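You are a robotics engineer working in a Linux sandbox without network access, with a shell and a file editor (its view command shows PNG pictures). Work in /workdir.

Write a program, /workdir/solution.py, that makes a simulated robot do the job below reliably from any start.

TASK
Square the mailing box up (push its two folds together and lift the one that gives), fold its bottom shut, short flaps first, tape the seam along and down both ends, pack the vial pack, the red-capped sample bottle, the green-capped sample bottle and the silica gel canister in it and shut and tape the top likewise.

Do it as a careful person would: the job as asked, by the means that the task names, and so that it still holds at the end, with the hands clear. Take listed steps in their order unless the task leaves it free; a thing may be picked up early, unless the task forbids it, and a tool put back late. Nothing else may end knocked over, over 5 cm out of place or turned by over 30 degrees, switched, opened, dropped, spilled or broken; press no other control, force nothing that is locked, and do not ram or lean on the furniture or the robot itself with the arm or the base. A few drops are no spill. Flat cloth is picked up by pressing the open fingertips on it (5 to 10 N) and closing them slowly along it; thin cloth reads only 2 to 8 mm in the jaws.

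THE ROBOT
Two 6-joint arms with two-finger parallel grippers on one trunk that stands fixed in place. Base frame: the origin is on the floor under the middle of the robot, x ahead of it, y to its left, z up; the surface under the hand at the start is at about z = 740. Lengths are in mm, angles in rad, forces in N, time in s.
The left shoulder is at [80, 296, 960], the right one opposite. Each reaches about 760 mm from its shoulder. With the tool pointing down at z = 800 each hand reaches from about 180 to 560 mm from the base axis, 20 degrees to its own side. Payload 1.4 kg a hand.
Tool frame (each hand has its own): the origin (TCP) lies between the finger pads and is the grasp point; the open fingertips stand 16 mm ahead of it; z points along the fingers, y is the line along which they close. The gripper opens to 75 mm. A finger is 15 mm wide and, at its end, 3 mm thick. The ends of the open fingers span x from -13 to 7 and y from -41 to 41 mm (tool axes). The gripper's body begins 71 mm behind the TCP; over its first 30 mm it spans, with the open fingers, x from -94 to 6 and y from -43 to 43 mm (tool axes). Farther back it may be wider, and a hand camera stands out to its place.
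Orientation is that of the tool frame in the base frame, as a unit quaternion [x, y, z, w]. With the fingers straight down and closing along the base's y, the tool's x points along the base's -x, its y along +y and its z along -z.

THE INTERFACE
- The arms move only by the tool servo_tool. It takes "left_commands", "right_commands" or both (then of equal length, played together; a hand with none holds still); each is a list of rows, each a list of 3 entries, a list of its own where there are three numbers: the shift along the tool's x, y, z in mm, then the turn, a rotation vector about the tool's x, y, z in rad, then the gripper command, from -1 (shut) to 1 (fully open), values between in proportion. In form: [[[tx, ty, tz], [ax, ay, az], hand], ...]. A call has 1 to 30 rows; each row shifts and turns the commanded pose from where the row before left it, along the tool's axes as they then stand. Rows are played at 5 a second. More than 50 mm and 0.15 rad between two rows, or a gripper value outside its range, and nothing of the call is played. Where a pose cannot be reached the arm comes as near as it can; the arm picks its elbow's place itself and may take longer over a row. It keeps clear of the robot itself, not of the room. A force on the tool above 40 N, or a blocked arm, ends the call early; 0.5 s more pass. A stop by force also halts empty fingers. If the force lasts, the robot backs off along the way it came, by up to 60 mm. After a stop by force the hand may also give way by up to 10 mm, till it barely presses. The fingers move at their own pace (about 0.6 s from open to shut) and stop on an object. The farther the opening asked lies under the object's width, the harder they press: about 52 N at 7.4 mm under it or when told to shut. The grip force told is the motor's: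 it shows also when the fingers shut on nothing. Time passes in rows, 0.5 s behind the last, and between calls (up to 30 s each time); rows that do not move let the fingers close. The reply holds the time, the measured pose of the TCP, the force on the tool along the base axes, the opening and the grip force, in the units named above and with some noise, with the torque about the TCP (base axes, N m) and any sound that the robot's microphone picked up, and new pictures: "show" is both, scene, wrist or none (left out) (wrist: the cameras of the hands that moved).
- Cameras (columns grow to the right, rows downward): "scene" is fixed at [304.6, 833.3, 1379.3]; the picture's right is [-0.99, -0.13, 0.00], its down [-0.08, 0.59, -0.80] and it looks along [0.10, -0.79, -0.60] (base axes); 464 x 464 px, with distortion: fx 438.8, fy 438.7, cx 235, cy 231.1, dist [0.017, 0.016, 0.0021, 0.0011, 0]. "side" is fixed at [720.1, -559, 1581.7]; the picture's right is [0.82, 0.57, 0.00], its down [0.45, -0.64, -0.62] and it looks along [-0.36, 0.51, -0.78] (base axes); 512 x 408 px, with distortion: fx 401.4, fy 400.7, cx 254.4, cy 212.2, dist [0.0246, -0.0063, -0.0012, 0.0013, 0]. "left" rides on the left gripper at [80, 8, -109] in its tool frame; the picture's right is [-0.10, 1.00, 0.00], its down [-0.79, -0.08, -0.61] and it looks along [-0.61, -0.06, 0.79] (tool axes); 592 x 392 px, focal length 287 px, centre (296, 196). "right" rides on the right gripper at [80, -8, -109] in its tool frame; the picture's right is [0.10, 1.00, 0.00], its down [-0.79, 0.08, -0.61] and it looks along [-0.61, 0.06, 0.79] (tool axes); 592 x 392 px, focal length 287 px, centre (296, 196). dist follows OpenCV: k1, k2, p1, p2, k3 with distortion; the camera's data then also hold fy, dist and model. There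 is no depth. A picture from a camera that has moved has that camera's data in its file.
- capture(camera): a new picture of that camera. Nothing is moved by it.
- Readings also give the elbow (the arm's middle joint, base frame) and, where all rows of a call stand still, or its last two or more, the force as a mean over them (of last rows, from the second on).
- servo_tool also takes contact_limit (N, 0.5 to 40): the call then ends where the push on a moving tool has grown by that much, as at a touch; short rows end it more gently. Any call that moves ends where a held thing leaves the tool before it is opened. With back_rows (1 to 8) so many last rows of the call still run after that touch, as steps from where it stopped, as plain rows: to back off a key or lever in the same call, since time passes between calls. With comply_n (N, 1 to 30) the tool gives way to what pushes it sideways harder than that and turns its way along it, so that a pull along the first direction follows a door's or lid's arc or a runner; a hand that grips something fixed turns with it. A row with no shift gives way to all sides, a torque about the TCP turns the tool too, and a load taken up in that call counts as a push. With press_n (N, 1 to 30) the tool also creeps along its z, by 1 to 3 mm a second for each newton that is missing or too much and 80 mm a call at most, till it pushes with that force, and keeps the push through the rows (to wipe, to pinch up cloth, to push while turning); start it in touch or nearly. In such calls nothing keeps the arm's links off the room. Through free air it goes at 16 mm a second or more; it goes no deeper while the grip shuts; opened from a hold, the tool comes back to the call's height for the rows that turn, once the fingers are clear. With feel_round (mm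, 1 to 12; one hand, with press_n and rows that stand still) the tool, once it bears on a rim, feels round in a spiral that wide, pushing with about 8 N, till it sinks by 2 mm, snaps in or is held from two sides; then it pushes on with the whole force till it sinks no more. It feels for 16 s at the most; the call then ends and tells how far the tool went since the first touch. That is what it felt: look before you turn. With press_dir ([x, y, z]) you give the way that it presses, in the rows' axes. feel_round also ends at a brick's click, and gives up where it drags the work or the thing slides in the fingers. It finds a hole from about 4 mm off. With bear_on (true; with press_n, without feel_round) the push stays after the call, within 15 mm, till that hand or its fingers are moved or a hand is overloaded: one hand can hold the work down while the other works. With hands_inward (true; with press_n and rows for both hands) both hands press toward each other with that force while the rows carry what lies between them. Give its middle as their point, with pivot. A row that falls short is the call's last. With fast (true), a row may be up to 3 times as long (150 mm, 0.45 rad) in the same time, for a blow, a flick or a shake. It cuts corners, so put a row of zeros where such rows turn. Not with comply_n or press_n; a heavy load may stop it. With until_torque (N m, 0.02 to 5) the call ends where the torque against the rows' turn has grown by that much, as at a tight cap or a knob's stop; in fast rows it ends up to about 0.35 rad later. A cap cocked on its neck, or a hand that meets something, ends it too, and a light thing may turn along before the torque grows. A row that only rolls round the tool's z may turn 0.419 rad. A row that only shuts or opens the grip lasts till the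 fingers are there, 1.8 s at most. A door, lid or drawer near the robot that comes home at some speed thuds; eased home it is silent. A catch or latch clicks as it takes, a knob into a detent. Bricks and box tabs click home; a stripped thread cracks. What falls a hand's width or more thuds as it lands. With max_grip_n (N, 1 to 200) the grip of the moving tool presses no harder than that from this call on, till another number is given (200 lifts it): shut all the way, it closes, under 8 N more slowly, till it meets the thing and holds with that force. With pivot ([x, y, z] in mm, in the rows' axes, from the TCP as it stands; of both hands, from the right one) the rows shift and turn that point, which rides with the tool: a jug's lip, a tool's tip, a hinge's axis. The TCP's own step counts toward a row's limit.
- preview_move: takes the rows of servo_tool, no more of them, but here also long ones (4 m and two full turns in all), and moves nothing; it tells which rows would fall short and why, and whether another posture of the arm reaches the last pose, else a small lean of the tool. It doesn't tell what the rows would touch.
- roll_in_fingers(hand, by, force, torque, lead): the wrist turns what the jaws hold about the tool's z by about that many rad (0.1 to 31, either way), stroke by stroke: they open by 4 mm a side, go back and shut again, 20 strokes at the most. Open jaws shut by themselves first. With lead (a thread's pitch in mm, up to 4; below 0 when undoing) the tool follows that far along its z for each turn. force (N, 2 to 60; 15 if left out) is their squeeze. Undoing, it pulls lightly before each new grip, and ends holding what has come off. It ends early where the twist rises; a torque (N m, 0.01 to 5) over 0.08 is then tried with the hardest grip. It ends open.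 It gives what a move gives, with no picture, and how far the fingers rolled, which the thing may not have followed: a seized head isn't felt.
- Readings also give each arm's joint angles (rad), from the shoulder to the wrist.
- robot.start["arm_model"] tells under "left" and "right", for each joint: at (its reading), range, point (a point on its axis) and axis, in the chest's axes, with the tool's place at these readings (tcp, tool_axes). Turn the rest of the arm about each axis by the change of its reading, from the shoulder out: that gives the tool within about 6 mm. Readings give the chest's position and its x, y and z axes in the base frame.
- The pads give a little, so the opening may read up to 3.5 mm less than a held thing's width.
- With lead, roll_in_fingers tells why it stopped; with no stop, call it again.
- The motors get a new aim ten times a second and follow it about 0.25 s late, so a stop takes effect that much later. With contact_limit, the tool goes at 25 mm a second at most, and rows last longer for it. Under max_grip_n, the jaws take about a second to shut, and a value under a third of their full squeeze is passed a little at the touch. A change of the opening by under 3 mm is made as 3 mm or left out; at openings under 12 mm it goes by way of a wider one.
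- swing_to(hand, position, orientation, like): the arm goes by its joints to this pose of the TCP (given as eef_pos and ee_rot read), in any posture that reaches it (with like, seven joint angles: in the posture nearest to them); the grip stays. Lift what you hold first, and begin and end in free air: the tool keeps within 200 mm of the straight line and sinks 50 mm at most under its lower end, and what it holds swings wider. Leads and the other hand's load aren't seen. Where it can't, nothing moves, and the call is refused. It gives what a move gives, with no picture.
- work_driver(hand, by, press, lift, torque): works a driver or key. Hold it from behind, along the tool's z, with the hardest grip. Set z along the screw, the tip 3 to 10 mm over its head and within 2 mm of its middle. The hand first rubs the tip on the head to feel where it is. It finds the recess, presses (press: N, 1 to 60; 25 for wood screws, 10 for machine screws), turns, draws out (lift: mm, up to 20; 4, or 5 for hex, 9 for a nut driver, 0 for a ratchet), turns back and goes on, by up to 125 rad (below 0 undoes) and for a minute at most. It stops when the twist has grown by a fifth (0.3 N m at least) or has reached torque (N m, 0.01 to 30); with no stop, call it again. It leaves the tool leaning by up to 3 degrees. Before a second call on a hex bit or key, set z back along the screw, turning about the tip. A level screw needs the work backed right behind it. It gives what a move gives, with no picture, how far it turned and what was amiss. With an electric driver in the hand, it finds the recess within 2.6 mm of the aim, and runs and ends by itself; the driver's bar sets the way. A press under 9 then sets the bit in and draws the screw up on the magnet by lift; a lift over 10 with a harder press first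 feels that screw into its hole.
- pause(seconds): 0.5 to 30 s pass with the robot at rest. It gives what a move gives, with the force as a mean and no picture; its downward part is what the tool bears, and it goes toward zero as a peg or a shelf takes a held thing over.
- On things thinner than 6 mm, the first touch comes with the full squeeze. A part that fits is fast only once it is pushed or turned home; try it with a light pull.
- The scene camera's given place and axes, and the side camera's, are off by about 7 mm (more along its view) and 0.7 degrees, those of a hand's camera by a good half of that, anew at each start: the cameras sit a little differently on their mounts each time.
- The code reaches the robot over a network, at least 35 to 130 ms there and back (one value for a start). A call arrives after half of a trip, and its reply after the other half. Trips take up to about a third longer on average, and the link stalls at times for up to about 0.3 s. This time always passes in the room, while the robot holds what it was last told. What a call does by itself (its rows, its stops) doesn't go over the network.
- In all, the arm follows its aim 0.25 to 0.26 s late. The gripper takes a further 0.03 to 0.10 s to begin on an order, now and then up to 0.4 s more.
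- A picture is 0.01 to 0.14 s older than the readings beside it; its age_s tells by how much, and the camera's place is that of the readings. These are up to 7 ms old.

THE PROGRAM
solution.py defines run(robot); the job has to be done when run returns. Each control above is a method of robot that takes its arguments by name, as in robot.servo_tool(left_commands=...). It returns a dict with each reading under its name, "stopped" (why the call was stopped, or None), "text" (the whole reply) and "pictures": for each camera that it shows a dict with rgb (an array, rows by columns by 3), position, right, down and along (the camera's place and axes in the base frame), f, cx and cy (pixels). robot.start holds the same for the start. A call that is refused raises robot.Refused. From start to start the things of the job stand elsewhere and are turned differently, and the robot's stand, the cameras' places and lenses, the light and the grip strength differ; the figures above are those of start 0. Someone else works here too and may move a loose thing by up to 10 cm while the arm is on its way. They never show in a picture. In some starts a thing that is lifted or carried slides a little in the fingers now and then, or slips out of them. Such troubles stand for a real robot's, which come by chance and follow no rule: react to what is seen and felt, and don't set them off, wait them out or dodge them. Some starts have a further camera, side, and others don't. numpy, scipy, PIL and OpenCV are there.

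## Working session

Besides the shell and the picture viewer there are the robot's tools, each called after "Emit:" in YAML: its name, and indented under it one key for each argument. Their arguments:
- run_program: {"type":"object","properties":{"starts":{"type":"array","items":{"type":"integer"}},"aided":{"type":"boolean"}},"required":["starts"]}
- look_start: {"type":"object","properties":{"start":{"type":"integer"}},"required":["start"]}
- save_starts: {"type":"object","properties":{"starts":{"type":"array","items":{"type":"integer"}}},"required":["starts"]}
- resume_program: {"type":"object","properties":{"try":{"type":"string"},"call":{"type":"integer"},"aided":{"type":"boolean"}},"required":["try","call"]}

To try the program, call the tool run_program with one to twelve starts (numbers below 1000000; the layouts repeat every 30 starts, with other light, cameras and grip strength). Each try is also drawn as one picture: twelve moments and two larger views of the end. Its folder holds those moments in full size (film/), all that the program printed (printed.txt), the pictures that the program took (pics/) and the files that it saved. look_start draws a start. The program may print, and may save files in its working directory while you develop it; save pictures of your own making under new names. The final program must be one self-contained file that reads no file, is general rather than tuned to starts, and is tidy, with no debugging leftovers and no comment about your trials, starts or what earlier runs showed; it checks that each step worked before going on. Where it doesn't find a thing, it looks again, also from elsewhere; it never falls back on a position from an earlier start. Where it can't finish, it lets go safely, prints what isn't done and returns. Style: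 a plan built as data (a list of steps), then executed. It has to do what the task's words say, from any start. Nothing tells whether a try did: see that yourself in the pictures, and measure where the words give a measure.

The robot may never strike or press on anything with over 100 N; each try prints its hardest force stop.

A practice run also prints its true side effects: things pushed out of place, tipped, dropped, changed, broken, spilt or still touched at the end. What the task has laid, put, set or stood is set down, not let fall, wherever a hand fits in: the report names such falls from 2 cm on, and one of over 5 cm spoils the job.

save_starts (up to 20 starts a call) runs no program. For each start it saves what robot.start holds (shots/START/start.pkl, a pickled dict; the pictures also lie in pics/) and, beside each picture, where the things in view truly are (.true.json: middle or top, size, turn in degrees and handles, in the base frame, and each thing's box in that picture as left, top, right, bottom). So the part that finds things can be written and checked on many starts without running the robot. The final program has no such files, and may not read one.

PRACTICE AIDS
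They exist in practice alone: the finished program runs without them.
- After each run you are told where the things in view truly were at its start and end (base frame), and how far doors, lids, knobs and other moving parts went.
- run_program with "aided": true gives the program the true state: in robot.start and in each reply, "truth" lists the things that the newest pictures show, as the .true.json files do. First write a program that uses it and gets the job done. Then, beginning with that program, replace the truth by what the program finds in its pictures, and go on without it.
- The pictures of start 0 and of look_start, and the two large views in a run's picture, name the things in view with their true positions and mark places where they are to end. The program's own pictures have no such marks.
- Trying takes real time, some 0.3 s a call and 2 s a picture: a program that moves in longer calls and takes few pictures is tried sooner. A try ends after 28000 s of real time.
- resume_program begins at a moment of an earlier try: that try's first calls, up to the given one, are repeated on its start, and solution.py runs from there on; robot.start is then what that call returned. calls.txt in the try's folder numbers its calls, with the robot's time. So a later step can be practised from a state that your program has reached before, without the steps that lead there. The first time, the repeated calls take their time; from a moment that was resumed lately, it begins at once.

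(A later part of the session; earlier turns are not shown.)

```bash
cd /workdir; cat src/f_job.py src/g_arrange.py
```

```text
# ---------------------------------------------------------------- the job's state, and looking

VIEWPOINTS = [(270, 220, 1000, 90), (510, 220, 1000, 120), (450, 160, 1060, -90), (270, 400, 1060, -90), (270, 160, 1000, -60)]
TIP = vec(0, 0, 16)


class Job:
    """What is known so far.

    `shapes` are other states that the box may be in during the present step; `astray` tells where things left the fingers;
    `mirror` lays the berths in the box out so that the canister's lies where its hand has room.
    """

    def __init__(self, robot):
        self.rig = Rig(robot)
        self.box = self.table = self.gun_home = self.gun_in_hand = None
        self.things, self.loads, self.astray, self.packed = {}, {}, {}, set()
        self.shapes, self.attempt, self.mirror = [], 0, 0
        self.trim, self.lane = np.zeros(4), 0.0

    def others(self, kind):
        """The places of all other things."""
        return {name: place for name, place in self.things.items() if name != kind.name}


def mirrored(hand, x, y, z):
    """A place given for the left hand, or its mirror image for the right."""
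    return vec(x, y * SIDE[hand], z)


def nearest_hands(place):
    return sorted(HANDS, key=lambda hand: -place[1, 3] * SIDE[hand])


def overlook(job, *hands):
    """Takes the hands up and back to where their cameras see the box."""
    target = vec(430, 0, TABLE) if job.box is None else level(job.box.middle, job.box.corners()[..., 2].mean())
    job.rig.travel(**{hand: gazing(hand, mirrored(hand, 200, 290, 1170), target)._replace(grip=OPEN) for hand in hands})


def sure(fit, loose):
    limits = np.r_[2.2, 2.2, 4, 2, 2, 0.9, 3, np.full(8, np.inf)]
    return fit.share > max(0.66, 0.84 - 0.04 * len(fit.counts)) and fit.counts[:, 0].sum() > 60 and (fit.doubt < np.maximum(limits, 0.05 * loose)).all()


def search(job, views, loose):
    """Fits the box as it is expected; failing that, in the other shapes that it may have and in places round about."""
    eyes = job.rig.eyes
    fit = eyes.fit(views, job.box, loose)
    if fit.share < 0.8:
        starts = [job.box.changed(np.r_[far * heading(way), 0, 0, 20 * (-1) ** (way // 45) * (far < 60), np.zeros(9)])
                  for far in (45, 95) for way in range(0, 360, 45)]
        rough = max((eyes.fit(views, start, loose * 1.5, (30, 20, 12, 6)) for start in [*job.shapes, *starts]), key=lambda f: f.share)
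        fit = max(fit, eyes.fit(views, rough.box, loose, (10, 6, 4, 3)), key=lambda f: f.share)
    return fit


def look(job, loose, free=HANDS):
    """Finds the box again, with one camera after another until that is sure; the free hands may move for it."""
    rig, views = job.rig, []
    for moved in ((), free):
        if moved:
            overlook(job, *moved)
        worth = {}
        for name in moved or (*HANDS, *rig.fixed):
            outlook = rig.outlook(name)
            worth[name] = len(outlook.rim(job.box.corners())[0]) * (norm(outlook.frame[:3, 3] - job.box.middle) > 230)
        for name in sorted((name for name in worth if worth[name] > 30), key=worth.get, reverse=True):
            views.append(rig.view(name))
            fit = search(job, views, loose)
            if sure(fit, loose):
                job.box = fit.box
                return views
    raise Trouble("the box is not where it should be")


def inspect(job, loose):
    """Finds the box again. Returns pictures of it from both hands, and any others that this took."""
    views = look(job, loose)
    return views + [job.rig.view(hand) for hand in HANDS if hand not in [view.name for view in views]]


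def survey(job):
    """Finds the flat box, and learns the arms' and cameras' errors from pictures of it. Then finds the other things."""
    rig = job.rig
    overlook(job, *HANDS)
    views = [rig.view(name) for name in (*rig.fixed, *HANDS)]
    box = rig.eyes.fit(views, spot_flat_box(views), looseness(25, 6), (40, 24, 16, 10, 6, 4)).box
    box = right_way_round(views, box)
    target = np.clip(flat_place(box)[0], vec(380, -90, 0), vec(500, 90, TABLE))
    for x, y, z, roll in VIEWPOINTS:
        rig.travel(**{hand: gazing(hand, mirrored(hand, x, y, z), target, roll * SIDE[hand]) for hand in HANDS})
        rig.pause(0.5)
        views += [rig.view(hand) for hand in HANDS]
    rig.travel(**{hand: gazing(hand, mirrored(hand, 260, 400, 1130), mirrored(hand, 420, 440, TABLE)) for hand in HANDS})
    rig.pause(0.5)
    views += [rig.view(hand) for hand in HANDS]
    fit = rig.eyes.fit(views, box, looseness(25, 6), (40, 24, 16, 10, 6, 4, 3, 3))
    if fit.share < 0.8 or (fit.counts[:, 0] < 0.5 * fit.counts[:, 1] - 10).any():
        raise Trouble("the pictures of the flat box do not agree")
    rig.eyes.learn(fit)
    job.box, job.table, job.things = fit.box, bare_table(views), {}
    for kind in (*ITEMS, GUN):
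        job.things[kind.name] = find(job, kind, views)


def vacant(job, kind, near=None, radius=140):
    """The cells of the table on which the thing may be."""
    cells = hull(job.table)
    for place in job.others(kind).values():
        cells &= Chart.distance(place[:3, 3]) > 35
    return cells if near is None else cells & (Chart.distance(near) < radius)


def sweep(job, near):
    """Yields pictures of one part of the table after another."""
    for hand in sorted(HANDS, key=lambda hand: 0 if near is None else -near[1] * SIDE[hand]):
        for x, y in ((400, 330), (540, 150), (300, 130), (520, 480)):
            job.rig.travel(**{hand: gazing(hand, mirrored(hand, 170 + 0.3 * x, 130 + 0.6 * y, 1170), mirrored(hand, x, y, TABLE))})
            yield job.rig.view(hand)


def find(job, kind, views, near=None):
    """Where a thing stands: by these views, or else by new ones from other places."""
    place, more = spot(kind, views, vacant(job, kind, near))[1], sweep(job, near)
    while place is None:
        view = next(more, None)
        if view is None:
            raise Trouble(f"the {kind.name} is not in sight")
        place = spot(kind, [view], vacant(job, kind))[1]
    return place


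def examine(job, forms, near):
    """Looks from three sides for a thing that has fallen. Returns the form that fits best, and its place."""
    rig, more = job.rig, sweep(job, near)
    while True:
        hand, views = nearest_hands(pose(near))[0], []
        out = level(near - rig.arms[hand].base)
        for side in (-1, 0, 1):
            eye = level(rig.arms[hand].base, 1120) + turn(Z, azimuth(out) + 24 * side) @ X * np.clip(norm(out) - 130 + 60 * abs(side), 190, 420)
            rig.travel(**{hand: gazing(hand, eye, level(near, TABLE))._replace(grip=OPEN)})
            views.append(rig.view(hand))
        form, place = best_form(forms, views, vacant(job, forms[0], near, 240))
        if place is not None:
            return form, place
        while place is None:
            view = next(more, None)
            if view is None:
                raise Trouble(f"the {form.name} is not in sight")
            place = best_form(forms, [view], vacant(job, forms[0]))[1]
        near = place[:3, 3]


# ---------------------------------------------------------------- picking up and setting down

FLAT_PLACE, FLAT_ANGLE = vec(425, -80, TABLE), -90
GUN_REST = pose(vec(480, -420, TABLE), turn(Z, 70))
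GUN_BALLS = np.vstack([beads(vec(-180, -24, 29), vec(100, -50, 29), 25, 10), beads(10 * Z, 10 * Z, 62, 1)])
LEAST_ROOM = -7
SHELF = vec(160, 440, 840)
Lean = namedtuple("Lean", "pitch roll")
Lean.__doc__ = "Pitch leans the fingers along their faces; roll leans them sideways, so that a flat-sided thing tilts with them."
UPRIGHT = Lean(0, 0)
GENTLE, HARD = {"max_grip_n": 18}, {"max_grip_n": 200}


def obstacles(job, kind):
    """Balls that cover the other things."""
    shapes = {VIALS.name: beads(vec(-20, 0, 16), vec(20, 0, 16), 28, 3), CANISTER.name: beads(20 * Z, 20 * Z, 28, 1), GUN.name: GUN_BALLS}
    placed = [(place, shapes.get(name, beads(20 * Z, 52 * Z, 20, 2))) for name, place in job.others(kind).items()]
    return np.vstack([np.c_[carry(place, balls[:, :3]), balls[:, 3]] for place, balls in placed])


def beyond_walls(box, points):
    """How far the points lie outside the upright box's walls; below zero inside them."""
    beyond = np.abs(carry(inverse(box.frame), points)[..., :2]) - vec(LONG, SHORT) / 2
    return np.minimum(beyond.max(-1), 0) + np.linalg.norm(np.maximum(beyond, 0), axis=-1)


def clearance(a, b):
    return (np.linalg.norm(a[:, None, :3] - b[None, :, :3], axis=2) - a[:, None, 3] - b[None, :, 3]).min()


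def roominess(job, hand, kind):
    """A measure of the hand's room in a pose: to its joints' ends, the robot, the table, the box and the other things."""
    rig, others, rim = job.rig, obstacles(job, kind), job.box.corners()[..., 2].max()

    def room(tool):
        balls = rig.arms[hand].balls(tool, kind.width + 24)
        column = np.hypot(*(balls[-34:, :2] - rig.arms[hand].base[:2]).T) - balls[-34:, 3] - 85
        bulky = balls[balls[:, 3] > 20]
        shelf = np.linalg.norm(np.maximum(np.abs(bulky[:, :3]) - SHELF, 0), axis=1) - bulky[:, 3]
        walls = np.hypot(beyond_walls(job.box, balls[:, :3]), np.maximum(balls[:, 2] - rim, 0)) - balls[:, 3]
        return min(3 * rig.slack(hand, Goal(tool), 11), clearance(balls, others) + 4, column.min(), shelf.min(),
                   walls.min() + 4 if upright(job.box) else np.inf, (bulky[:, 2] - bulky[:, 3]).min() - TABLE, 25)

    return room


def grasp_pose(job, hand, kind, place, lean=UPRIGHT):
    """The pose in which the hand holds the thing at that place with most room, and how much room that is."""
    point, room = place[:3, 3] + kind.held_at * Z, roominess(job, hand, kind)
    outward = azimuth(point - job.rig.arms[hand].base)
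    angles = azimuth(place[:3, 0]) + vec(0, 180) if kind.period else outward + np.arange(-100, 101, 10)
    tools = [pose(point, turn(Z, angle) @ turn(Y, -lean.pitch) @ turn(X, lean.roll) @ DOWN) for angle in angles]
    return max(((tool, room(tool) - abs(wrap(azimuth(-tool[:3, 0]) - outward)) / 50) for tool in tools), key=lambda found: found[1])


def above(job, hand, tool, height, grip=None):
    return Goal(job.rig.within_reach(hand, shifted(tool, height * Z)), grip)


def check_hold(job, hand, kind):
    if abs(job.rig.width(hand) - kind.width) > 9:
        job.astray[kind.name] = job.rig.point(hand)
        raise Trouble(f"the fingers do not hold the {kind.name}")


def release(job, hand, room):
    job.rig.set_grip(hand, opening(job.rig.width(hand) + room))
    job.loads.pop(hand, None)


def hover(job, hand, kind, grasp):
    """Brings the open fingers to just above the thing, watching it on the way down. Returns the pose for the grasp."""
    rig, grip = job.rig, opening(kind.width + 30)
    for _ in range(5):
        place = job.things[kind.name]
        hold = inverse(place) @ grasp(place)
        rig.travel(**{hand: above(job, hand, place @ hold, 215 if upright(job.box) and kind is not GUN else 170, OPEN)})
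        for height in kind.looks:
            rig.settle(6, **{hand: above(job, hand, place @ hold, height, OPEN if height > 50 else grip)})
            expected, (fit, place) = place, refine(kind, [rig.view(hand)], place, np.arange(-15, 16, 5))
            tell(f"look {height} {fit:.2f} {gap_between(expected, place)[[0, 1, 5]]}")
            if fit < 0.45 or norm(place[:3, 3] - expected[:3, 3]) > 17:
                break
        else:
            job.things[kind.name] = place
            rig.settle(**{hand: above(job, hand, place @ hold, 36, grip)})
            return place @ hold
        rig.move(**{hand: above(job, hand, expected @ hold, 130, OPEN)})
        job.things[kind.name] = find(job, kind, [rig.view(hand)], expected[:3, 3])
    raise Trouble(f"the {kind.name} does not stay where it was seen")


def take(job, hand, kind, grasp, squeeze):
    """Shuts the fingers on the thing. `grasp` tells the tool's pose for the thing's place."""
    rig, tool = job.rig, hover(job, hand, kind, grasp)
    rig.move_on(hand, above(job, hand, tool, 36).tool, tool, 10)
    rig.set_grip(hand, SHUT, **squeeze)
    check_hold(job, hand, kind)
    job.loads[hand] = (kind, tool)
    return tool


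def lift(job, hand, tool):
    """Raises what the hand holds, and clear of the box if it was inside."""
    inside = upright(job.box) and beyond_walls(job.box, tool[:3, 3]) < 0
    job.rig.move(pace=15, **{hand: [above(job, hand, tool, up) for up in ((30, 110, 170, 215) if inside else (30, 110))]})


def pick(job, hand, kind, lean=UPRIGHT):
    """Lifts the thing. Returns how far above its foot it is held."""
    def grasp(place):
        tool, room = grasp_pose(job, hand, kind, place, lean)
        if room < LEAST_ROOM:
            raise Trouble(f"there is no room to take the {kind.name}")
        return tool

    tool = take(job, hand, kind, grasp, GENTLE)
    height = job.rig.point(hand)[2] - job.things[kind.name][2, 3]
    lift(job, hand, tool)
    return height


def set_down(job, hand, kind, tool):
    rig = job.rig
    rig.travel(pace=30, **{hand: above(job, hand, tool, max(115, rig.point(hand)[2] - tool[2, 3]))})
    rig.move(pace=20, **{hand: above(job, hand, tool, 110)})
    rig.move(pace=15, **{hand: Goal(shifted(tool, 15 * Z))})
    rig.settle(**{hand: Goal(shifted(tool, -1 * Z))})
    release(job, hand, 22)
    rig.move(pace=20, **{hand: [above(job, hand, tool, 40), above(job, hand, tool, 150)]})


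def best_lean(job, hand, kind, place):
    """The least lean with which the hand has room to take the thing there, or None."""
    leans = [Lean(pitch, roll) for pitch in range(0, 49, 12) for roll in (range(-30, 31, 10) if kind.period else [0])]
    rooms = {lean: grasp_pose(job, hand, kind, place, lean)[1] for lean in leans}
    lean = max(leans, key=lambda lean: min(rooms[lean], 2) - lean.pitch / 30 - abs(lean.roll) / 15)
    return lean if rooms[lean] > LEAST_ROOM + 2 else None


# ---------------------------------------------------------------- making room

def flat_outline(centre, angle, margin):
    """The chart's cells that the flat box covers there."""
    return (np.abs((Chart.XY - centre[:2]) @ turn(Z, angle)[:2, :2]) < vec(205, 137) + margin).all(-1)


def next_flat_place(centre, angle):
    """Where the next push takes the flat box: it comes away from the back of the table before it turns far."""
    shift, swing = FLAT_PLACE - centre, wrap(FLAT_ANGLE - angle)
    if abs(swing) > 35 and shift[0] < -30:
        swing = 0
    return centre + shift * min(1, 130 / (norm(shift) + 1e-6)), angle + np.clip(swing, -36, 36)


def work_area(job):
    """The cells that the box, the hands and the gun will sweep, widened by a thing's size."""
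    x, y = np.moveaxis(Chart.XY, 2, 0)
    area = (y < np.where((x > 310) & (x < 560), 320, 275)) & ((y > -350) | (x > 365))
    centre, angle = flat_place(job.box)
    for _ in range(8 if job.box.shear < 45 else 0):
        after, turned = next_flat_place(centre, angle)
        for part in (0, 0.33, 0.67):
            area |= flat_outline(centre + (after - centre) * part, angle + (turned - angle) * part, 50)
        centre, angle = after, turned
    return area


def parking_place(job, hand, kind, lean):
    """A place on bare table, outside the work area, where the hand can set the thing down and take it again."""
    edge = cv2.distanceTransform(job.table.astype(np.uint8), cv2.DIST_L2, 3) * Chart.CELL
    apart = np.min([Chart.distance(ball) - ball[3] for ball in obstacles(job, kind)], 0)
    out = Chart.distance(job.rig.arms[hand].base)
    score = np.minimum(edge, 55) * 2 + np.minimum(apart, 95) - np.abs(out - 340) / 8 - Chart.distance(job.things[kind.name][:3, 3]) / 20
    score[work_area(job) | (edge < (50 if kind.period else 27)) | (apart < 45) | (out < 205) | (out > 470)] = -np.inf
    score[Chart.XY[..., 1] * SIDE[hand] < 0] = -np.inf
    while score.max() > -np.inf:
        point = level(Chart.XY[np.unravel_index(score.argmax(), score.shape)], TABLE)
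        place = pose(point, turn(Z, azimuth(point - job.rig.arms[hand].base)))
        if min(grasp_pose(job, hand, kind, place, angle)[1] for angle in (UPRIGHT, lean)) > 1:
            return place
        score[Chart.distance(point) < 18] = -np.inf
    return None


def park(job, kind):
    """Sets a thing aside, where it can be taken upright later. Returns whether there was a way to."""
    place = job.things[kind.name]
    for hand in nearest_hands(place):
        lean = best_lean(job, hand, kind, place)
        target = lean and parking_place(job, hand, kind, lean._replace(roll=0))
        if target is not None:
            height = pick(job, hand, kind, lean)
            tool = grasp_pose(job, hand, kind, target, lean._replace(roll=0))[0]
            set_down(job, hand, kind, shifted(tool, (height - kind.held_at) * Z))
            job.things[kind.name] = target
            return True
    return False


def set_aside(job, kind):
    """Parks a thing, and before it as many of its neighbours as stand in the hand's way."""
    neighbours = [other for other in ITEMS if other is not kind and job.things[other.name][2, 3] == TABLE]
    neighbours.sort(key=lambda other: norm(job.things[other.name][:3, 3] - job.things[kind.name][:3, 3]))
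    while not park(job, kind):
        if not neighbours:
            raise Trouble(f"there is no way to set the {kind.name} aside")
        park(job, neighbours.pop(0))


def make_room(job, kind):
    place = job.things[kind.name]
    in_the_way = work_area(job)[Chart.distance(place[:3, 3]) < (30 if kind.period else 5)].any()
    if in_the_way or grasp_pose(job, nearest_hands(place)[0], kind, place)[1] < 0:
        set_aside(job, kind)


# ---------------------------------------------------------------- things that have fallen

BOTTLE_FOOT = pose(vec(-64, 0, 19), axes(X, -Z))


def ways_to_hold(job, hand, kind, place):
    """Holds on a fallen bottle's body, in its own axes, that lean toward its foot or its cap; with the room that each has."""
    room = roominess(job, hand, kind)
    holds = [pose(vec(-34, 0, kind.held_at), turn(Y, lean) @ turn(Z, way) @ DOWN) for lean in range(-45, 66, 5) for way in (0, 180)]
    return [(hold, room(place @ hold)) for hold in holds if room(place @ hold) > LEAST_ROOM + 2]


def way_up(job, hand, kind, place, targets):
    """The roomiest way to stand a fallen bottle on one of the targets: (room, hold, the bottle's new frame), or None."""
    room, ways = roominess(job, hand, kind), []
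    for hold, first in ways_to_hold(job, hand, kind, place):
        frames = [pose(target[:3, 3], turn(Z, angle)) @ inverse(BOTTLE_FOOT) for target in targets for angle in range(0, 360, 15)]
        ways += [(min(first, room(frame @ hold)), hold, frame) for frame in frames if hold[0, 2] < -0.3]
    return max((way for way in ways if way[0] > LEAST_ROOM + 2), key=lambda way: way[0], default=None)


def way_round(job, hand, kind, place, target):
    """Like way_up, but to lay the bottle on the target, crosswise to the arm, from where it can be stood up."""
    room = roominess(job, hand, kind)
    frames = [target @ pose(NONE, turn(Z, angle)) @ pose(34 * X) for angle in (-110, -90, -70, 70, 90, 110)]
    ways = [(min(first, room(frame @ hold)), hold, frame) for hold, first in ways_to_hold(job, hand, kind, place) for frame in frames]
    return max((way for way in ways if way[0] > LEAST_ROOM + 2), key=lambda way: way[0], default=None)


def raise_bottle(job, kind):
    """Stands a fallen bottle up, or lays it so that this can be done. Returns where it is then."""
    place = job.things[kind.name]
    for hand in nearest_hands(place):
        target = parking_place(job, hand, replace(kind, held_at=40), UPRIGHT)
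        way = target is not None and (way_up(job, hand, kind, place, [target]) or way_round(job, hand, kind, place, target))
        if way:
            _, hold, frame = way
            tell(f"way {way[0]:.0f} {hold[:3, 2].round(2)} {frame[:3, 3]} {frame[2, 0]:.0f}")
            tool = take(job, hand, kind, lambda place: place @ hold, GENTLE)
            lift(job, hand, tool)
            set_down(job, hand, kind, frame @ hold)
            return frame[:3, 3]
    raise Trouble(f"there is no way to stand the {kind.name} up")


def retrieve(job, kind):
    """Finds a thing that has left the fingers, on the table or in the open box, and stands it up if it has fallen over."""
    forms = (kind, FALLEN[kind.name]) if kind.name in FALLEN else (kind,)
    for _ in range(4):
        near, place = job.astray[kind.name], None
        if kind is not GUN and upright(job.box) and beyond_walls(job.box, near) < 60:
            form, place = look_inside(job, nearest_hands(pose(near))[0], forms)
        if place is None:
            form, place = examine(job, forms, near)
        if job.box.shear < 45 and flat_outline(*flat_place(job.box), 0)[Chart.distance(place[:3, 3]) < 5].any():
            place = shifted(place, 3 * CARD * Z)
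        job.things[kind.name] = place
        tell(f"examined {form.height} {place[:3, 3]}")
        if form is kind:
            del job.astray[kind.name]
            return
        job.astray[kind.name] = raise_bottle(job, form)
    raise Trouble(f"the {kind.name} will not stand")


# ---------------------------------------------------------------- sliding the box

def prodding(job, hand, point, press=0.0, drag=NONE):
    """Shut fingertips at the point, leaning outward as far as the arm needs."""
    out = level(point - job.rig.arms[hand].base)
    lean = np.interp(norm(out), (350, 480, 620), (10, 22, 48))
    return touching(point, axes(unit(out) * sin(lean) - Z * cos(lean), -out), TIP, SHUT, drag - press * Z)


def slide(job, centre, after, swing, offsets, press):
    """Pushes the box over the table with a fingertip of each hand on its top."""
    rig = job.rig

    def points(part):
        return {hand: centre + (after - centre) * part + turn(Z, swing * part) @ offsets[hand] for hand in HANDS}

    def goals(part, force, up=0, pull=0.0, extra=None):
        ahead = points(part + 0.01)
        return {hand: prodding(job, hand, point + up * Z + (extra[hand] if extra else 0), force, pull * unit(ahead[hand] - point + 1e-9))
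                for hand, point in points(part).items()}

    def path(*stages):
        return {hand: [stage[hand] for stage in stages] for hand in HANDS}

    rig.travel(**goals(0, 0, 60))
    rig.move(pace=10, hold=1, **path(goals(0, 0, 6), goals(0, press)))
    starts = {hand: rig.point(hand, TIP) - point for hand, point in points(0).items()}
    rig.move(pace=9, hold=1, **path(*[goals(part, press, pull=0.35 * press) for part in np.linspace(0, 1, 5)]))
    extra = {hand: NONE for hand in HANDS}
    for _ in range(3):
        lags = {hand: level(point + starts[hand] - rig.point(hand, TIP)) for hand, point in points(1).items()}
        if max(map(norm, lags.values())) < 3:
            break
        extra = {hand: extra[hand] + np.clip(lags[hand], -15, 15) for hand in HANDS}
        rig.move(pace=6, hold=1, **goals(1, press, pull=0.35 * press, extra=extra))
    rig.move(pace=12, **path(goals(1, press), goals(1, 0), goals(1, 0, 50)))


def place_flat_box(job):
    for _ in range(7):
        overlook(job, *HANDS)
        look(job, looseness(30, 10))
        centre, angle = flat_place(job.box)
        if norm(centre - FLAT_PLACE) < 16 and abs(wrap(angle - FLAT_ANGLE)) < 5:
            return
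        after, turned = next_flat_place(centre, angle)
        nearer = np.clip(vec(400, 0, TABLE) - centre, -35, 35)
        offsets = {hand: nearer + 10 * Z + turn(Z, (angle - turned) / 2) @ mirrored(hand, 0, 85, 0) for hand in HANDS}
        slide(job, centre, after, turned - angle, offsets, 6)
        job.box = flat_box(after, turned)
    raise Trouble("the flat box will not slide into place")
```

```bash
cd /workdir; cat src/h_box.py src/i_flaps.py
```

```text
# ---------------------------------------------------------------- squaring the box and standing it up

SQUARE_ENOUGH, FOLDING_ANGLE = 78, 109
BOTTOM_PLACE, PACKING_PLACE, TIPPING_PLACE = vec(420, -15, TABLE), vec(410, -10, TABLE), vec(480, 0, TABLE)


def square_up(job):
    """The left hand stops one fold. The right pushes the other toward it and lifts it, well past square, as card springs back."""
    if job.box.shear > SQUARE_ENOUGH:
        return
    flat = job.box.shear < 8
    if flat and job.attempt:
        place_flat_box(job)
    rig, (centre, angle) = job.rig, flat_place(job.box)
    along, slant, most = heading(angle), (40, 48, 34)[job.attempt % 3], 27 + 3 * min(job.attempt, 1)
    job.shapes += [replace(job.box, shear=shear) for shear in (2.2, 30.0, 60.0, 88.0)]

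    def leaning(lean):
        return axes(along * sin(lean) - Z * cos(lean), cross(along, Z))

    def stop(force, off=0, up=0):
        return touching(centre - (208 + off) * along + up * Z, leaning(slant), TIP, SHUT, force * along - min(9, force) * Z)

    def span():
        return norm(rig.point("right", TIP - 37.5 * Y) - rig.point("left", TIP))

    def push(force, off=0, up=0):
        return touching(centre + (202 + off) * along + up * Z, leaning(-12), TIP - 37.5 * Y, OPEN, -force * along + np.sign(up - 1) * Z * (force > 0))

    def cradle(shear, press=0, lift=0, up=0):
        """One finger on the upper wall and one behind the fold press it toward the short wall's foot and swing it on."""
        wall = along * cos(shear) + Z * sin(shear)
        point = centre - (38 - max(0, shear - 85) / 3) * along + (2 * CARD + up) * Z + SHORT * wall
        return touching(point, leaning(-12), TIP + 37.5 * Y, OPEN, lift * (Z * cos(shear) - along * sin(shear)) - press * wall)

    def raise_fold(*stages):
        goals = [cradle(shear, press, 3.5) for shear, press in stages]
        rig.move(pace=10, left=[stop(-goal.force @ along) for goal in goals], right=goals)

    def demand(condition, trouble):
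        if not condition:
            rig.move(pace=10, left=[stop(7), stop(0, 20), stop(0, 20, 90)], right=[push(7), push(0, 20), push(0, 20, 90)])
            raise Trouble(trouble)

    if flat:
        rig.travel(left=stop(0, 15, 130), right=push(0, 25, 130))
        rig.move(left=stop(0, 15, 40), right=push(0, 25, 40))
        rig.move(pace=8, hold=1, left=stop(0, 15, -8), right=push(0, 25, -4))
        rig.move(pace=8, hold=1, right=push(5, -15))
        tell(f"stop {rig.point('left', TIP) - centre} {rig.point('right', TIP) - centre}")
        centre, at_first = centre + along * ((rig.point("left", TIP) - centre) @ along + 203), span()
        for force in (10, 19, most):
            rig.move(pace=12, left=stop(force), right=push(force))
            demand(span() > at_first - 20, "a finger has slipped over its fold")
        rig.move(pace=6, hold=3, left=stop(most), right=push(most, -1, 28))
        raise_fold((20, 20), (30, 14), (45, 10))
        tell(f"span {span()-at_first:.0f}")
        demand(span() < at_first - 14, "the fold did not give")
    else:
        rig.travel(left=stop(0, 15, 130), right=cradle(job.box.shear, up=70))
        rig.move(pace=10, hold=1, left=stop(0, 15, -8), right=[cradle(job.box.shear, up=20), cradle(job.box.shear)])
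        centre = centre - 18 * along
    raise_fold(*[(shear, 8) for shear in range(30, 106, 15) if shear > (45 if flat else job.box.shear)])
    rig.move(pace=10, left=stop(0), right=cradle(105, 8, 2))
    rig.move(pace=15, left=[stop(0, 30, 25), stop(0, 65, 130), stop(0, 90, 230)])
    overlook(job, "left")
    rig.move(pace=10, right=[cradle(shear, 4, 4) for shear in (115, 125, 135, 142)])
    rig.pause(5)
    tell("over")
    rig.move(pace=10, right=[cradle(shear) for shear in range(135, 89, -15)] + [cradle(88, up=45)])
    overlook(job, "right")
    job.box = replace(job.box, shear=88.0)
    look(job, looseness(25, 8, 15))
    if job.box.shear <= SQUARE_ENOUGH:
        raise Trouble("the box has not come up square")


def pinch_card(job):
    job.rig.set_grip("left", SHUT, **HARD)
    if not 1 < job.rig.width("left") < 8:
        raise Trouble("the fingers missed the flap")


def stand_up(job, place):
    """Pinches the upper flap at the near end and tips the box up onto its far end."""
    if upright(job.box):
        return
    rig, box = job.rig, job.box
    standing = upright_box(place, FOLDING_ANGLE, np.array([box.flaps[0], np.zeros(4)]))
    job.shapes.append(standing)
    half = WALL_HEIGHTS[0] / 2 + (FLAP if box.flaps[0, 0] < 45 else 3)
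    start, first = level(box.middle, TABLE), azimuth(-box.frame[:3, 2])
    pinch = axes(heading(-32), heading(58))

    def at(tip, pitch, up=0, back=0, grip=None):
        frame = turn(Z, first + wrap(FOLDING_ANGLE - 90 - first) * tip / 90) @ turn(Y, tip)
        middle = start + (place - start) * tip / 90 + (half * sin(tip) + 87 * cos(tip) + up) * Z
        return touching(middle + frame @ vec(-111, 20, 85), frame @ turn(Y, pitch) @ pinch, back * Z, grip)

    rig.travel(left=at(0, 22, 80, 55, 0.0))
    rig.move(left=at(0, 22, 0, 55))
    rig.move(pace=10, hold=1, left=at(0, 22, 5))
    pinch_card(job)
    rig.move(pace=15, swing=6, left=[at(tip, max(5, 22 - tip / 2), 15) for tip in range(15, 91, 15)])
    rig.move(pace=6, hold=1, left=at(90, 2.5, -3))
    rig.set_grip("left", 0.0)
    rig.move(pace=15, left=at(90, 0, 20, 70))
    overlook(job, *HANDS)
    job.box = standing
    look(job, looseness(25, 10, 5, upper=[8] * 4))
    if not upright(job.box):
        raise Trouble("the box has not come upright")


def lid(box):
    """The frame on the upright box's top: x along the seam toward the left hand, y toward the robot."""
    return pose(box.middle + WALL_HEIGHTS[0] / 2 * Z, box.frame[:3, :3])


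def on_box(job, point, rotation, tip, grip=None, force=NONE):
    """Like touching, but in the axes of the box's top."""
    frame = lid(job.box)
    return touching(carry(frame, point), frame[:3, :3] @ rotation, tip, grip, frame[:3, :3] @ force)


def face_robot(job):
    """Slides the taped box to where both hands reach its end walls."""
    for _ in range(5):
        frame = lid(job.box)
        centre, angle = frame[:3, 3] + 2 * Z, azimuth(frame[:3, 0])
        if norm(level(centre - TIPPING_PLACE)) < 22 and abs(angle - 90) < 7:
            return
        after = level(TIPPING_PLACE, centre[2])
        slide(job, centre, after, 90 - angle, {hand: 85 * SIDE[hand] * frame[:3, 0] + 15 * frame[:3, 1] for hand in HANDS}, 5)
        overlook(job, *HANDS)
        job.box = upright_box(after, 90, job.box.flaps)
        look(job, looseness(25, 10))
    raise Trouble("the box will not slide into place")


def tip_over(job):
    """Lifts the box between two fingertips, off its middle, so that it swings onto its side with the open end nearest."""
    if not upright(job.box):
        return
    face_robot(job)
    rig, frame = job.rig, lid(job.box)
    start, first = carry(frame, vec(0, 60, -50)), azimuth(frame[:3, 0])
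    top, end, back = level(start, 990) + 20 * X, level(start, 884) + 35 * X, heading(first + 90)
    lying = Box(pose(level(end, TABLE + CARD + SHORT / 2), axes(back, cross(Z, back))), 90.0, job.box.flaps[::-1])
    job.shapes += [job.box, lying]

    def both(*stages):
        return {hand: [at(hand, *stage) for stage in stages] for hand in HANDS}

    def at(hand, point, roll, force=0, gap=0):
        inward, way = -SIDE[hand] * heading(first), heading(first - 90) * cos(50) - Z * sin(50)
        rotation = axes(way * cos(78) + inward * sin(78), -way) @ turn(Z, SIDE[hand] * (128 - roll))
        return touching(point - (124.5 + gap) * inward, rotation, TIP, SHUT, force * inward + 0.6 * Z * (force > 0))

    rig.travel(**{hand: at(hand, start + 110 * Z, 0, 0, 40) for hand in HANDS})
    rig.move(pace=20, **both((start, 0, 0, 30)))
    rig.settle(**{hand: at(hand, start, 0, 0, 10) for hand in HANDS})
    rig.move(pace=8, hold=1, **both((start, 0, 11)))
    rig.move(pace=8, swing=4.5, hold=3, **both((top, 75, 11)))
    tell("top")
    rig.move(pace=8, swing=4.5, hold=1, **both((end, 90, 11)))
    rig.move(pace=10, **both((end, 90, 0, 30), (end + 110 * Z, 90, 0, 40)))
    overlook(job, *HANDS)
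    job.box = lying
    look(job, looseness(25, 10, 5))
    if upright(job.box):
        raise Trouble("the box has not tipped over")


# ---------------------------------------------------------------- folding the flaps

CREASING_PLACE = (vec(437, -152, TABLE), 114)
TAPING_PLACES = {"bottom": (vec(430, -105, TABLE), 130), "top": (vec(420, -140, TABLE), 122)}
FAR, NEAR = 0, 2
CREASE = 152


def with_flaps(box, angles):
    """The box with some of its upper flaps at new angles."""
    flaps = box.flaps.copy()
    flaps[1, list(angles)] = list(angles.values())
    return replace(box, flaps=flaps)


def stands_up(views, box, side):
    """Whether the pictures show card, outside the box's outline, where that upper flap would be if it were not folded."""
    outlines = [cv2.dilate(view.silhouette(box.corners())[0], np.ones((7, 7))).astype(np.float32) for view in views]

    def evidence(angle):
        corners, total = with_flaps(box, {side: angle}).corners()[8 + side], 0
        points = np.linspace(np.linspace(corners[0], corners[1], 8), np.linspace(corners[4], corners[5], 8), 14).reshape(-1, 3)
        for view, outline in zip(views, outlines):
            pixels = view.project(points)
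            total += ((2 * view.sample(view.tan, pixels) - 1) * view.sees(points) * (1 - view.sample(outline, pixels))).sum()
        return total

    return max(map(evidence, (0, 15, 30, 45))) > 12


def fold_short_flaps(job):
    """Both hands fold a short flap each, keeping pace so that the box stays put, and crease it far down into the box."""
    rig = job.rig
    if norm(level(job.box.middle - BOTTOM_PLACE)) > 40 or abs(azimuth(job.box.frame[:3, 0]) - FOLDING_ANGLE) > 9:
        carry_box(job, FAR, BOTTOM_PLACE, FOLDING_ANGLE)
        let_flap_go(job, FAR, job.box.flaps[1, FAR])

    def way(hand, angle):
        return Z * cos(angle) - SIDE[hand] * X * sin(angle)

    def at(hand, angle, force=0.0, gap=0.0, out=0.0):
        inward, face = -SIDE[hand] * X, way(hand, angle - 90)
        lean, radius = np.interp(angle, (0, 45, 90, 135, 170), (12, 24, 38, 28, 4)), np.interp(angle, (70, 135), (67, 60))
        twist = np.interp(angle, (0, 45, 90, 135), (10, 5, -10, -5)) * (hand == "right")
        gap += 2 + (FLAP - radius) * np.tan(np.radians(max(0, 43 - lean - angle)))
        return on_box(job, -LONG / 2 * inward - 4 * Z + (radius + out) * way(hand, angle) + gap * face,
                      turn(face, twist) @ axes(inward * sin(lean) - Z * cos(lean), -inward),
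                      vec(np.interp(angle + lean, (80, 100), (-13, 7)), 0, 16), 0.2, -force * face)

    def folded(hand):
        return min(range(-10, 171, 2), key=lambda angle: norm(at(hand, angle).tool[:3, 3] - rig.point(hand)))

    def slipped(hand, angle):
        """How far the fingertip has slid toward the flap's hinge."""
        return (at(hand, angle).tool[:3, 3] - rig.point(hand)) @ job.box.frame[:3, :3] @ way(hand, angle)

    rig.travel(**{hand: at(hand, 0, 0, 35, 25) for hand in HANDS})
    rig.move(pace=12, **{hand: at(hand, 0, 0, 12) for hand in HANDS})
    aim, angles, forces, outs = 0, dict.fromkeys(HANDS, 0), dict.fromkeys(HANDS, 2.0), dict.fromkeys(HANDS, 0.0)
    for _ in range(26):
        rig.move(pace=8, hold=1, **{hand: at(hand, aim, forces[hand], out=outs[hand]) for hand in HANDS})
        for hand in HANDS:
            angles[hand] = folded(hand)
            forces[hand] = np.clip(forces[hand] + 0.18 * (aim - angles[hand]), 1, 14)
            outs[hand] = np.clip(outs[hand] + 0.6 * slipped(hand, angles[hand]), -8, 16)
        if min(angles.values()) > 84 or max(slipped(hand, angles[hand]) for hand in HANDS) > 32:
            break
        aim = min(angles.values()) + 13
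    tell(f"n{_} {angles}")
    if min(angles.values()) > 84:
        rig.move(pace=10, hold=2, **{hand: [at(hand, angle, 4) for angle in np.linspace(105, CREASE, 5)] for hand in HANDS})
        rig.pause(10)
        angles = {hand: folded(hand) for hand in HANDS}
    tell(f"reached {angles}")
    rig.move(pace=12, **{hand: [at(hand, angle, 0, 3) for angle in np.linspace(angles[hand], min(75, angles[hand]), 6)]
                         + [at(hand, min(50, angles[hand] - 20), 0, 10, 30)] for hand in HANDS})
    overlook(job, *HANDS)
    job.box = with_flaps(job.box, {1: 92, 3: 92})
    views = inspect(job, looseness(20, 8, 5, upper=(8, 0, 8, 0)))
    if min(angles.values()) < CREASE - 12 or any(stands_up(views, job.box, side) for side in (1, 3)):
        raise Trouble("a short flap did not go all the way down")


def flap_pinch(job, side, angle, back=0.0, press=0.0, up=0.0, grip=None):
    """The left hand's hold on the end of a long flap that stands at that angle."""
    inward = Y if side == FAR else -Y
    roll, lead = (turn(cross(Z, inward), a) for a in (angle, angle + 5 * (press > 0)))
    point = -SHORT / 2 * inward + roll @ vec(109, 0, 52) + up * Z
    return on_box(job, point, lead @ axes(-X * cos(19) - Z * sin(19), -Z), back * Z, grip, -press * Z)


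def pinch_long_flap(job, side):
    rig, angle = job.rig, job.box.flaps[1, side]
    rig.travel(left=flap_pinch(job, side, angle, 65, up=45, grip=0.0))
    rig.move(left=flap_pinch(job, side, angle, 55))
    rig.settle(left=flap_pinch(job, side, angle))
    pinch_card(job)


def let_flap_go(job, side, angle):
    job.rig.set_grip("left", -0.4)
    job.rig.move(pace=12, left=[flap_pinch(job, side, angle, 60), flap_pinch(job, side, angle, 65, up=60)])
    overlook(job, "left")
    job.box = with_flaps(job.box, {side: angle})
    look(job, looseness(15, 6, 5, upper=(12, 0, 12, 0)))


def carry_box(job, side, place, angle):
    """Pinches a long flap and carries the box by it to a new place, just clear of the table. The hand keeps its hold."""
    pinch_long_flap(job, side)
    start, first, path = job.box.middle, azimuth(job.box.frame[:3, 0]), []
    for part, up in ((0, 4), (0.25, 4), (0.5, 4), (0.75, 4), (1, 4), (1, 0)):
        job.box = upright_box(start + (place - start) * part, first + (angle - first) * part, job.box.flaps)
        path.append(flap_pinch(job, side, job.box.flaps[1, side], up=up))
    job.rig.move(pace=12, swing=3.5, hold=2, left=path)
    look(job, looseness(15, 8, 5, upper=(6, 0, 6, 0)), ("right",))


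def fold_long_flap(job, side, place, angle):
    """Takes the box to where the hand has room, rolls a long flap down over the short ones and creases it. It springs back half way."""
    rig = job.rig
    carry_box(job, side, place, angle)
    first = job.box.flaps[1, side]
    job.shapes += [with_flaps(job.box, {side: a}) for a in (first, 23, 46)]
    rig.move(pace=8, swing=4.5, hold=1, left=[flap_pinch(job, side, a, press=np.interp(a, (55, 78), (7, 5.5)))
                                              for a in np.linspace(first, 78, 6)])
    rig.pause(10)
    tell("rolled")
    rig.move(pace=10, hold=1, left=[flap_pinch(job, side, 60, press=3), flap_pinch(job, side, 46, press=1)])
    let_flap_go(job, side, 46)
    if job.box.flaps[1, side] < 33:
        raise Trouble("a long flap has not folded")
```

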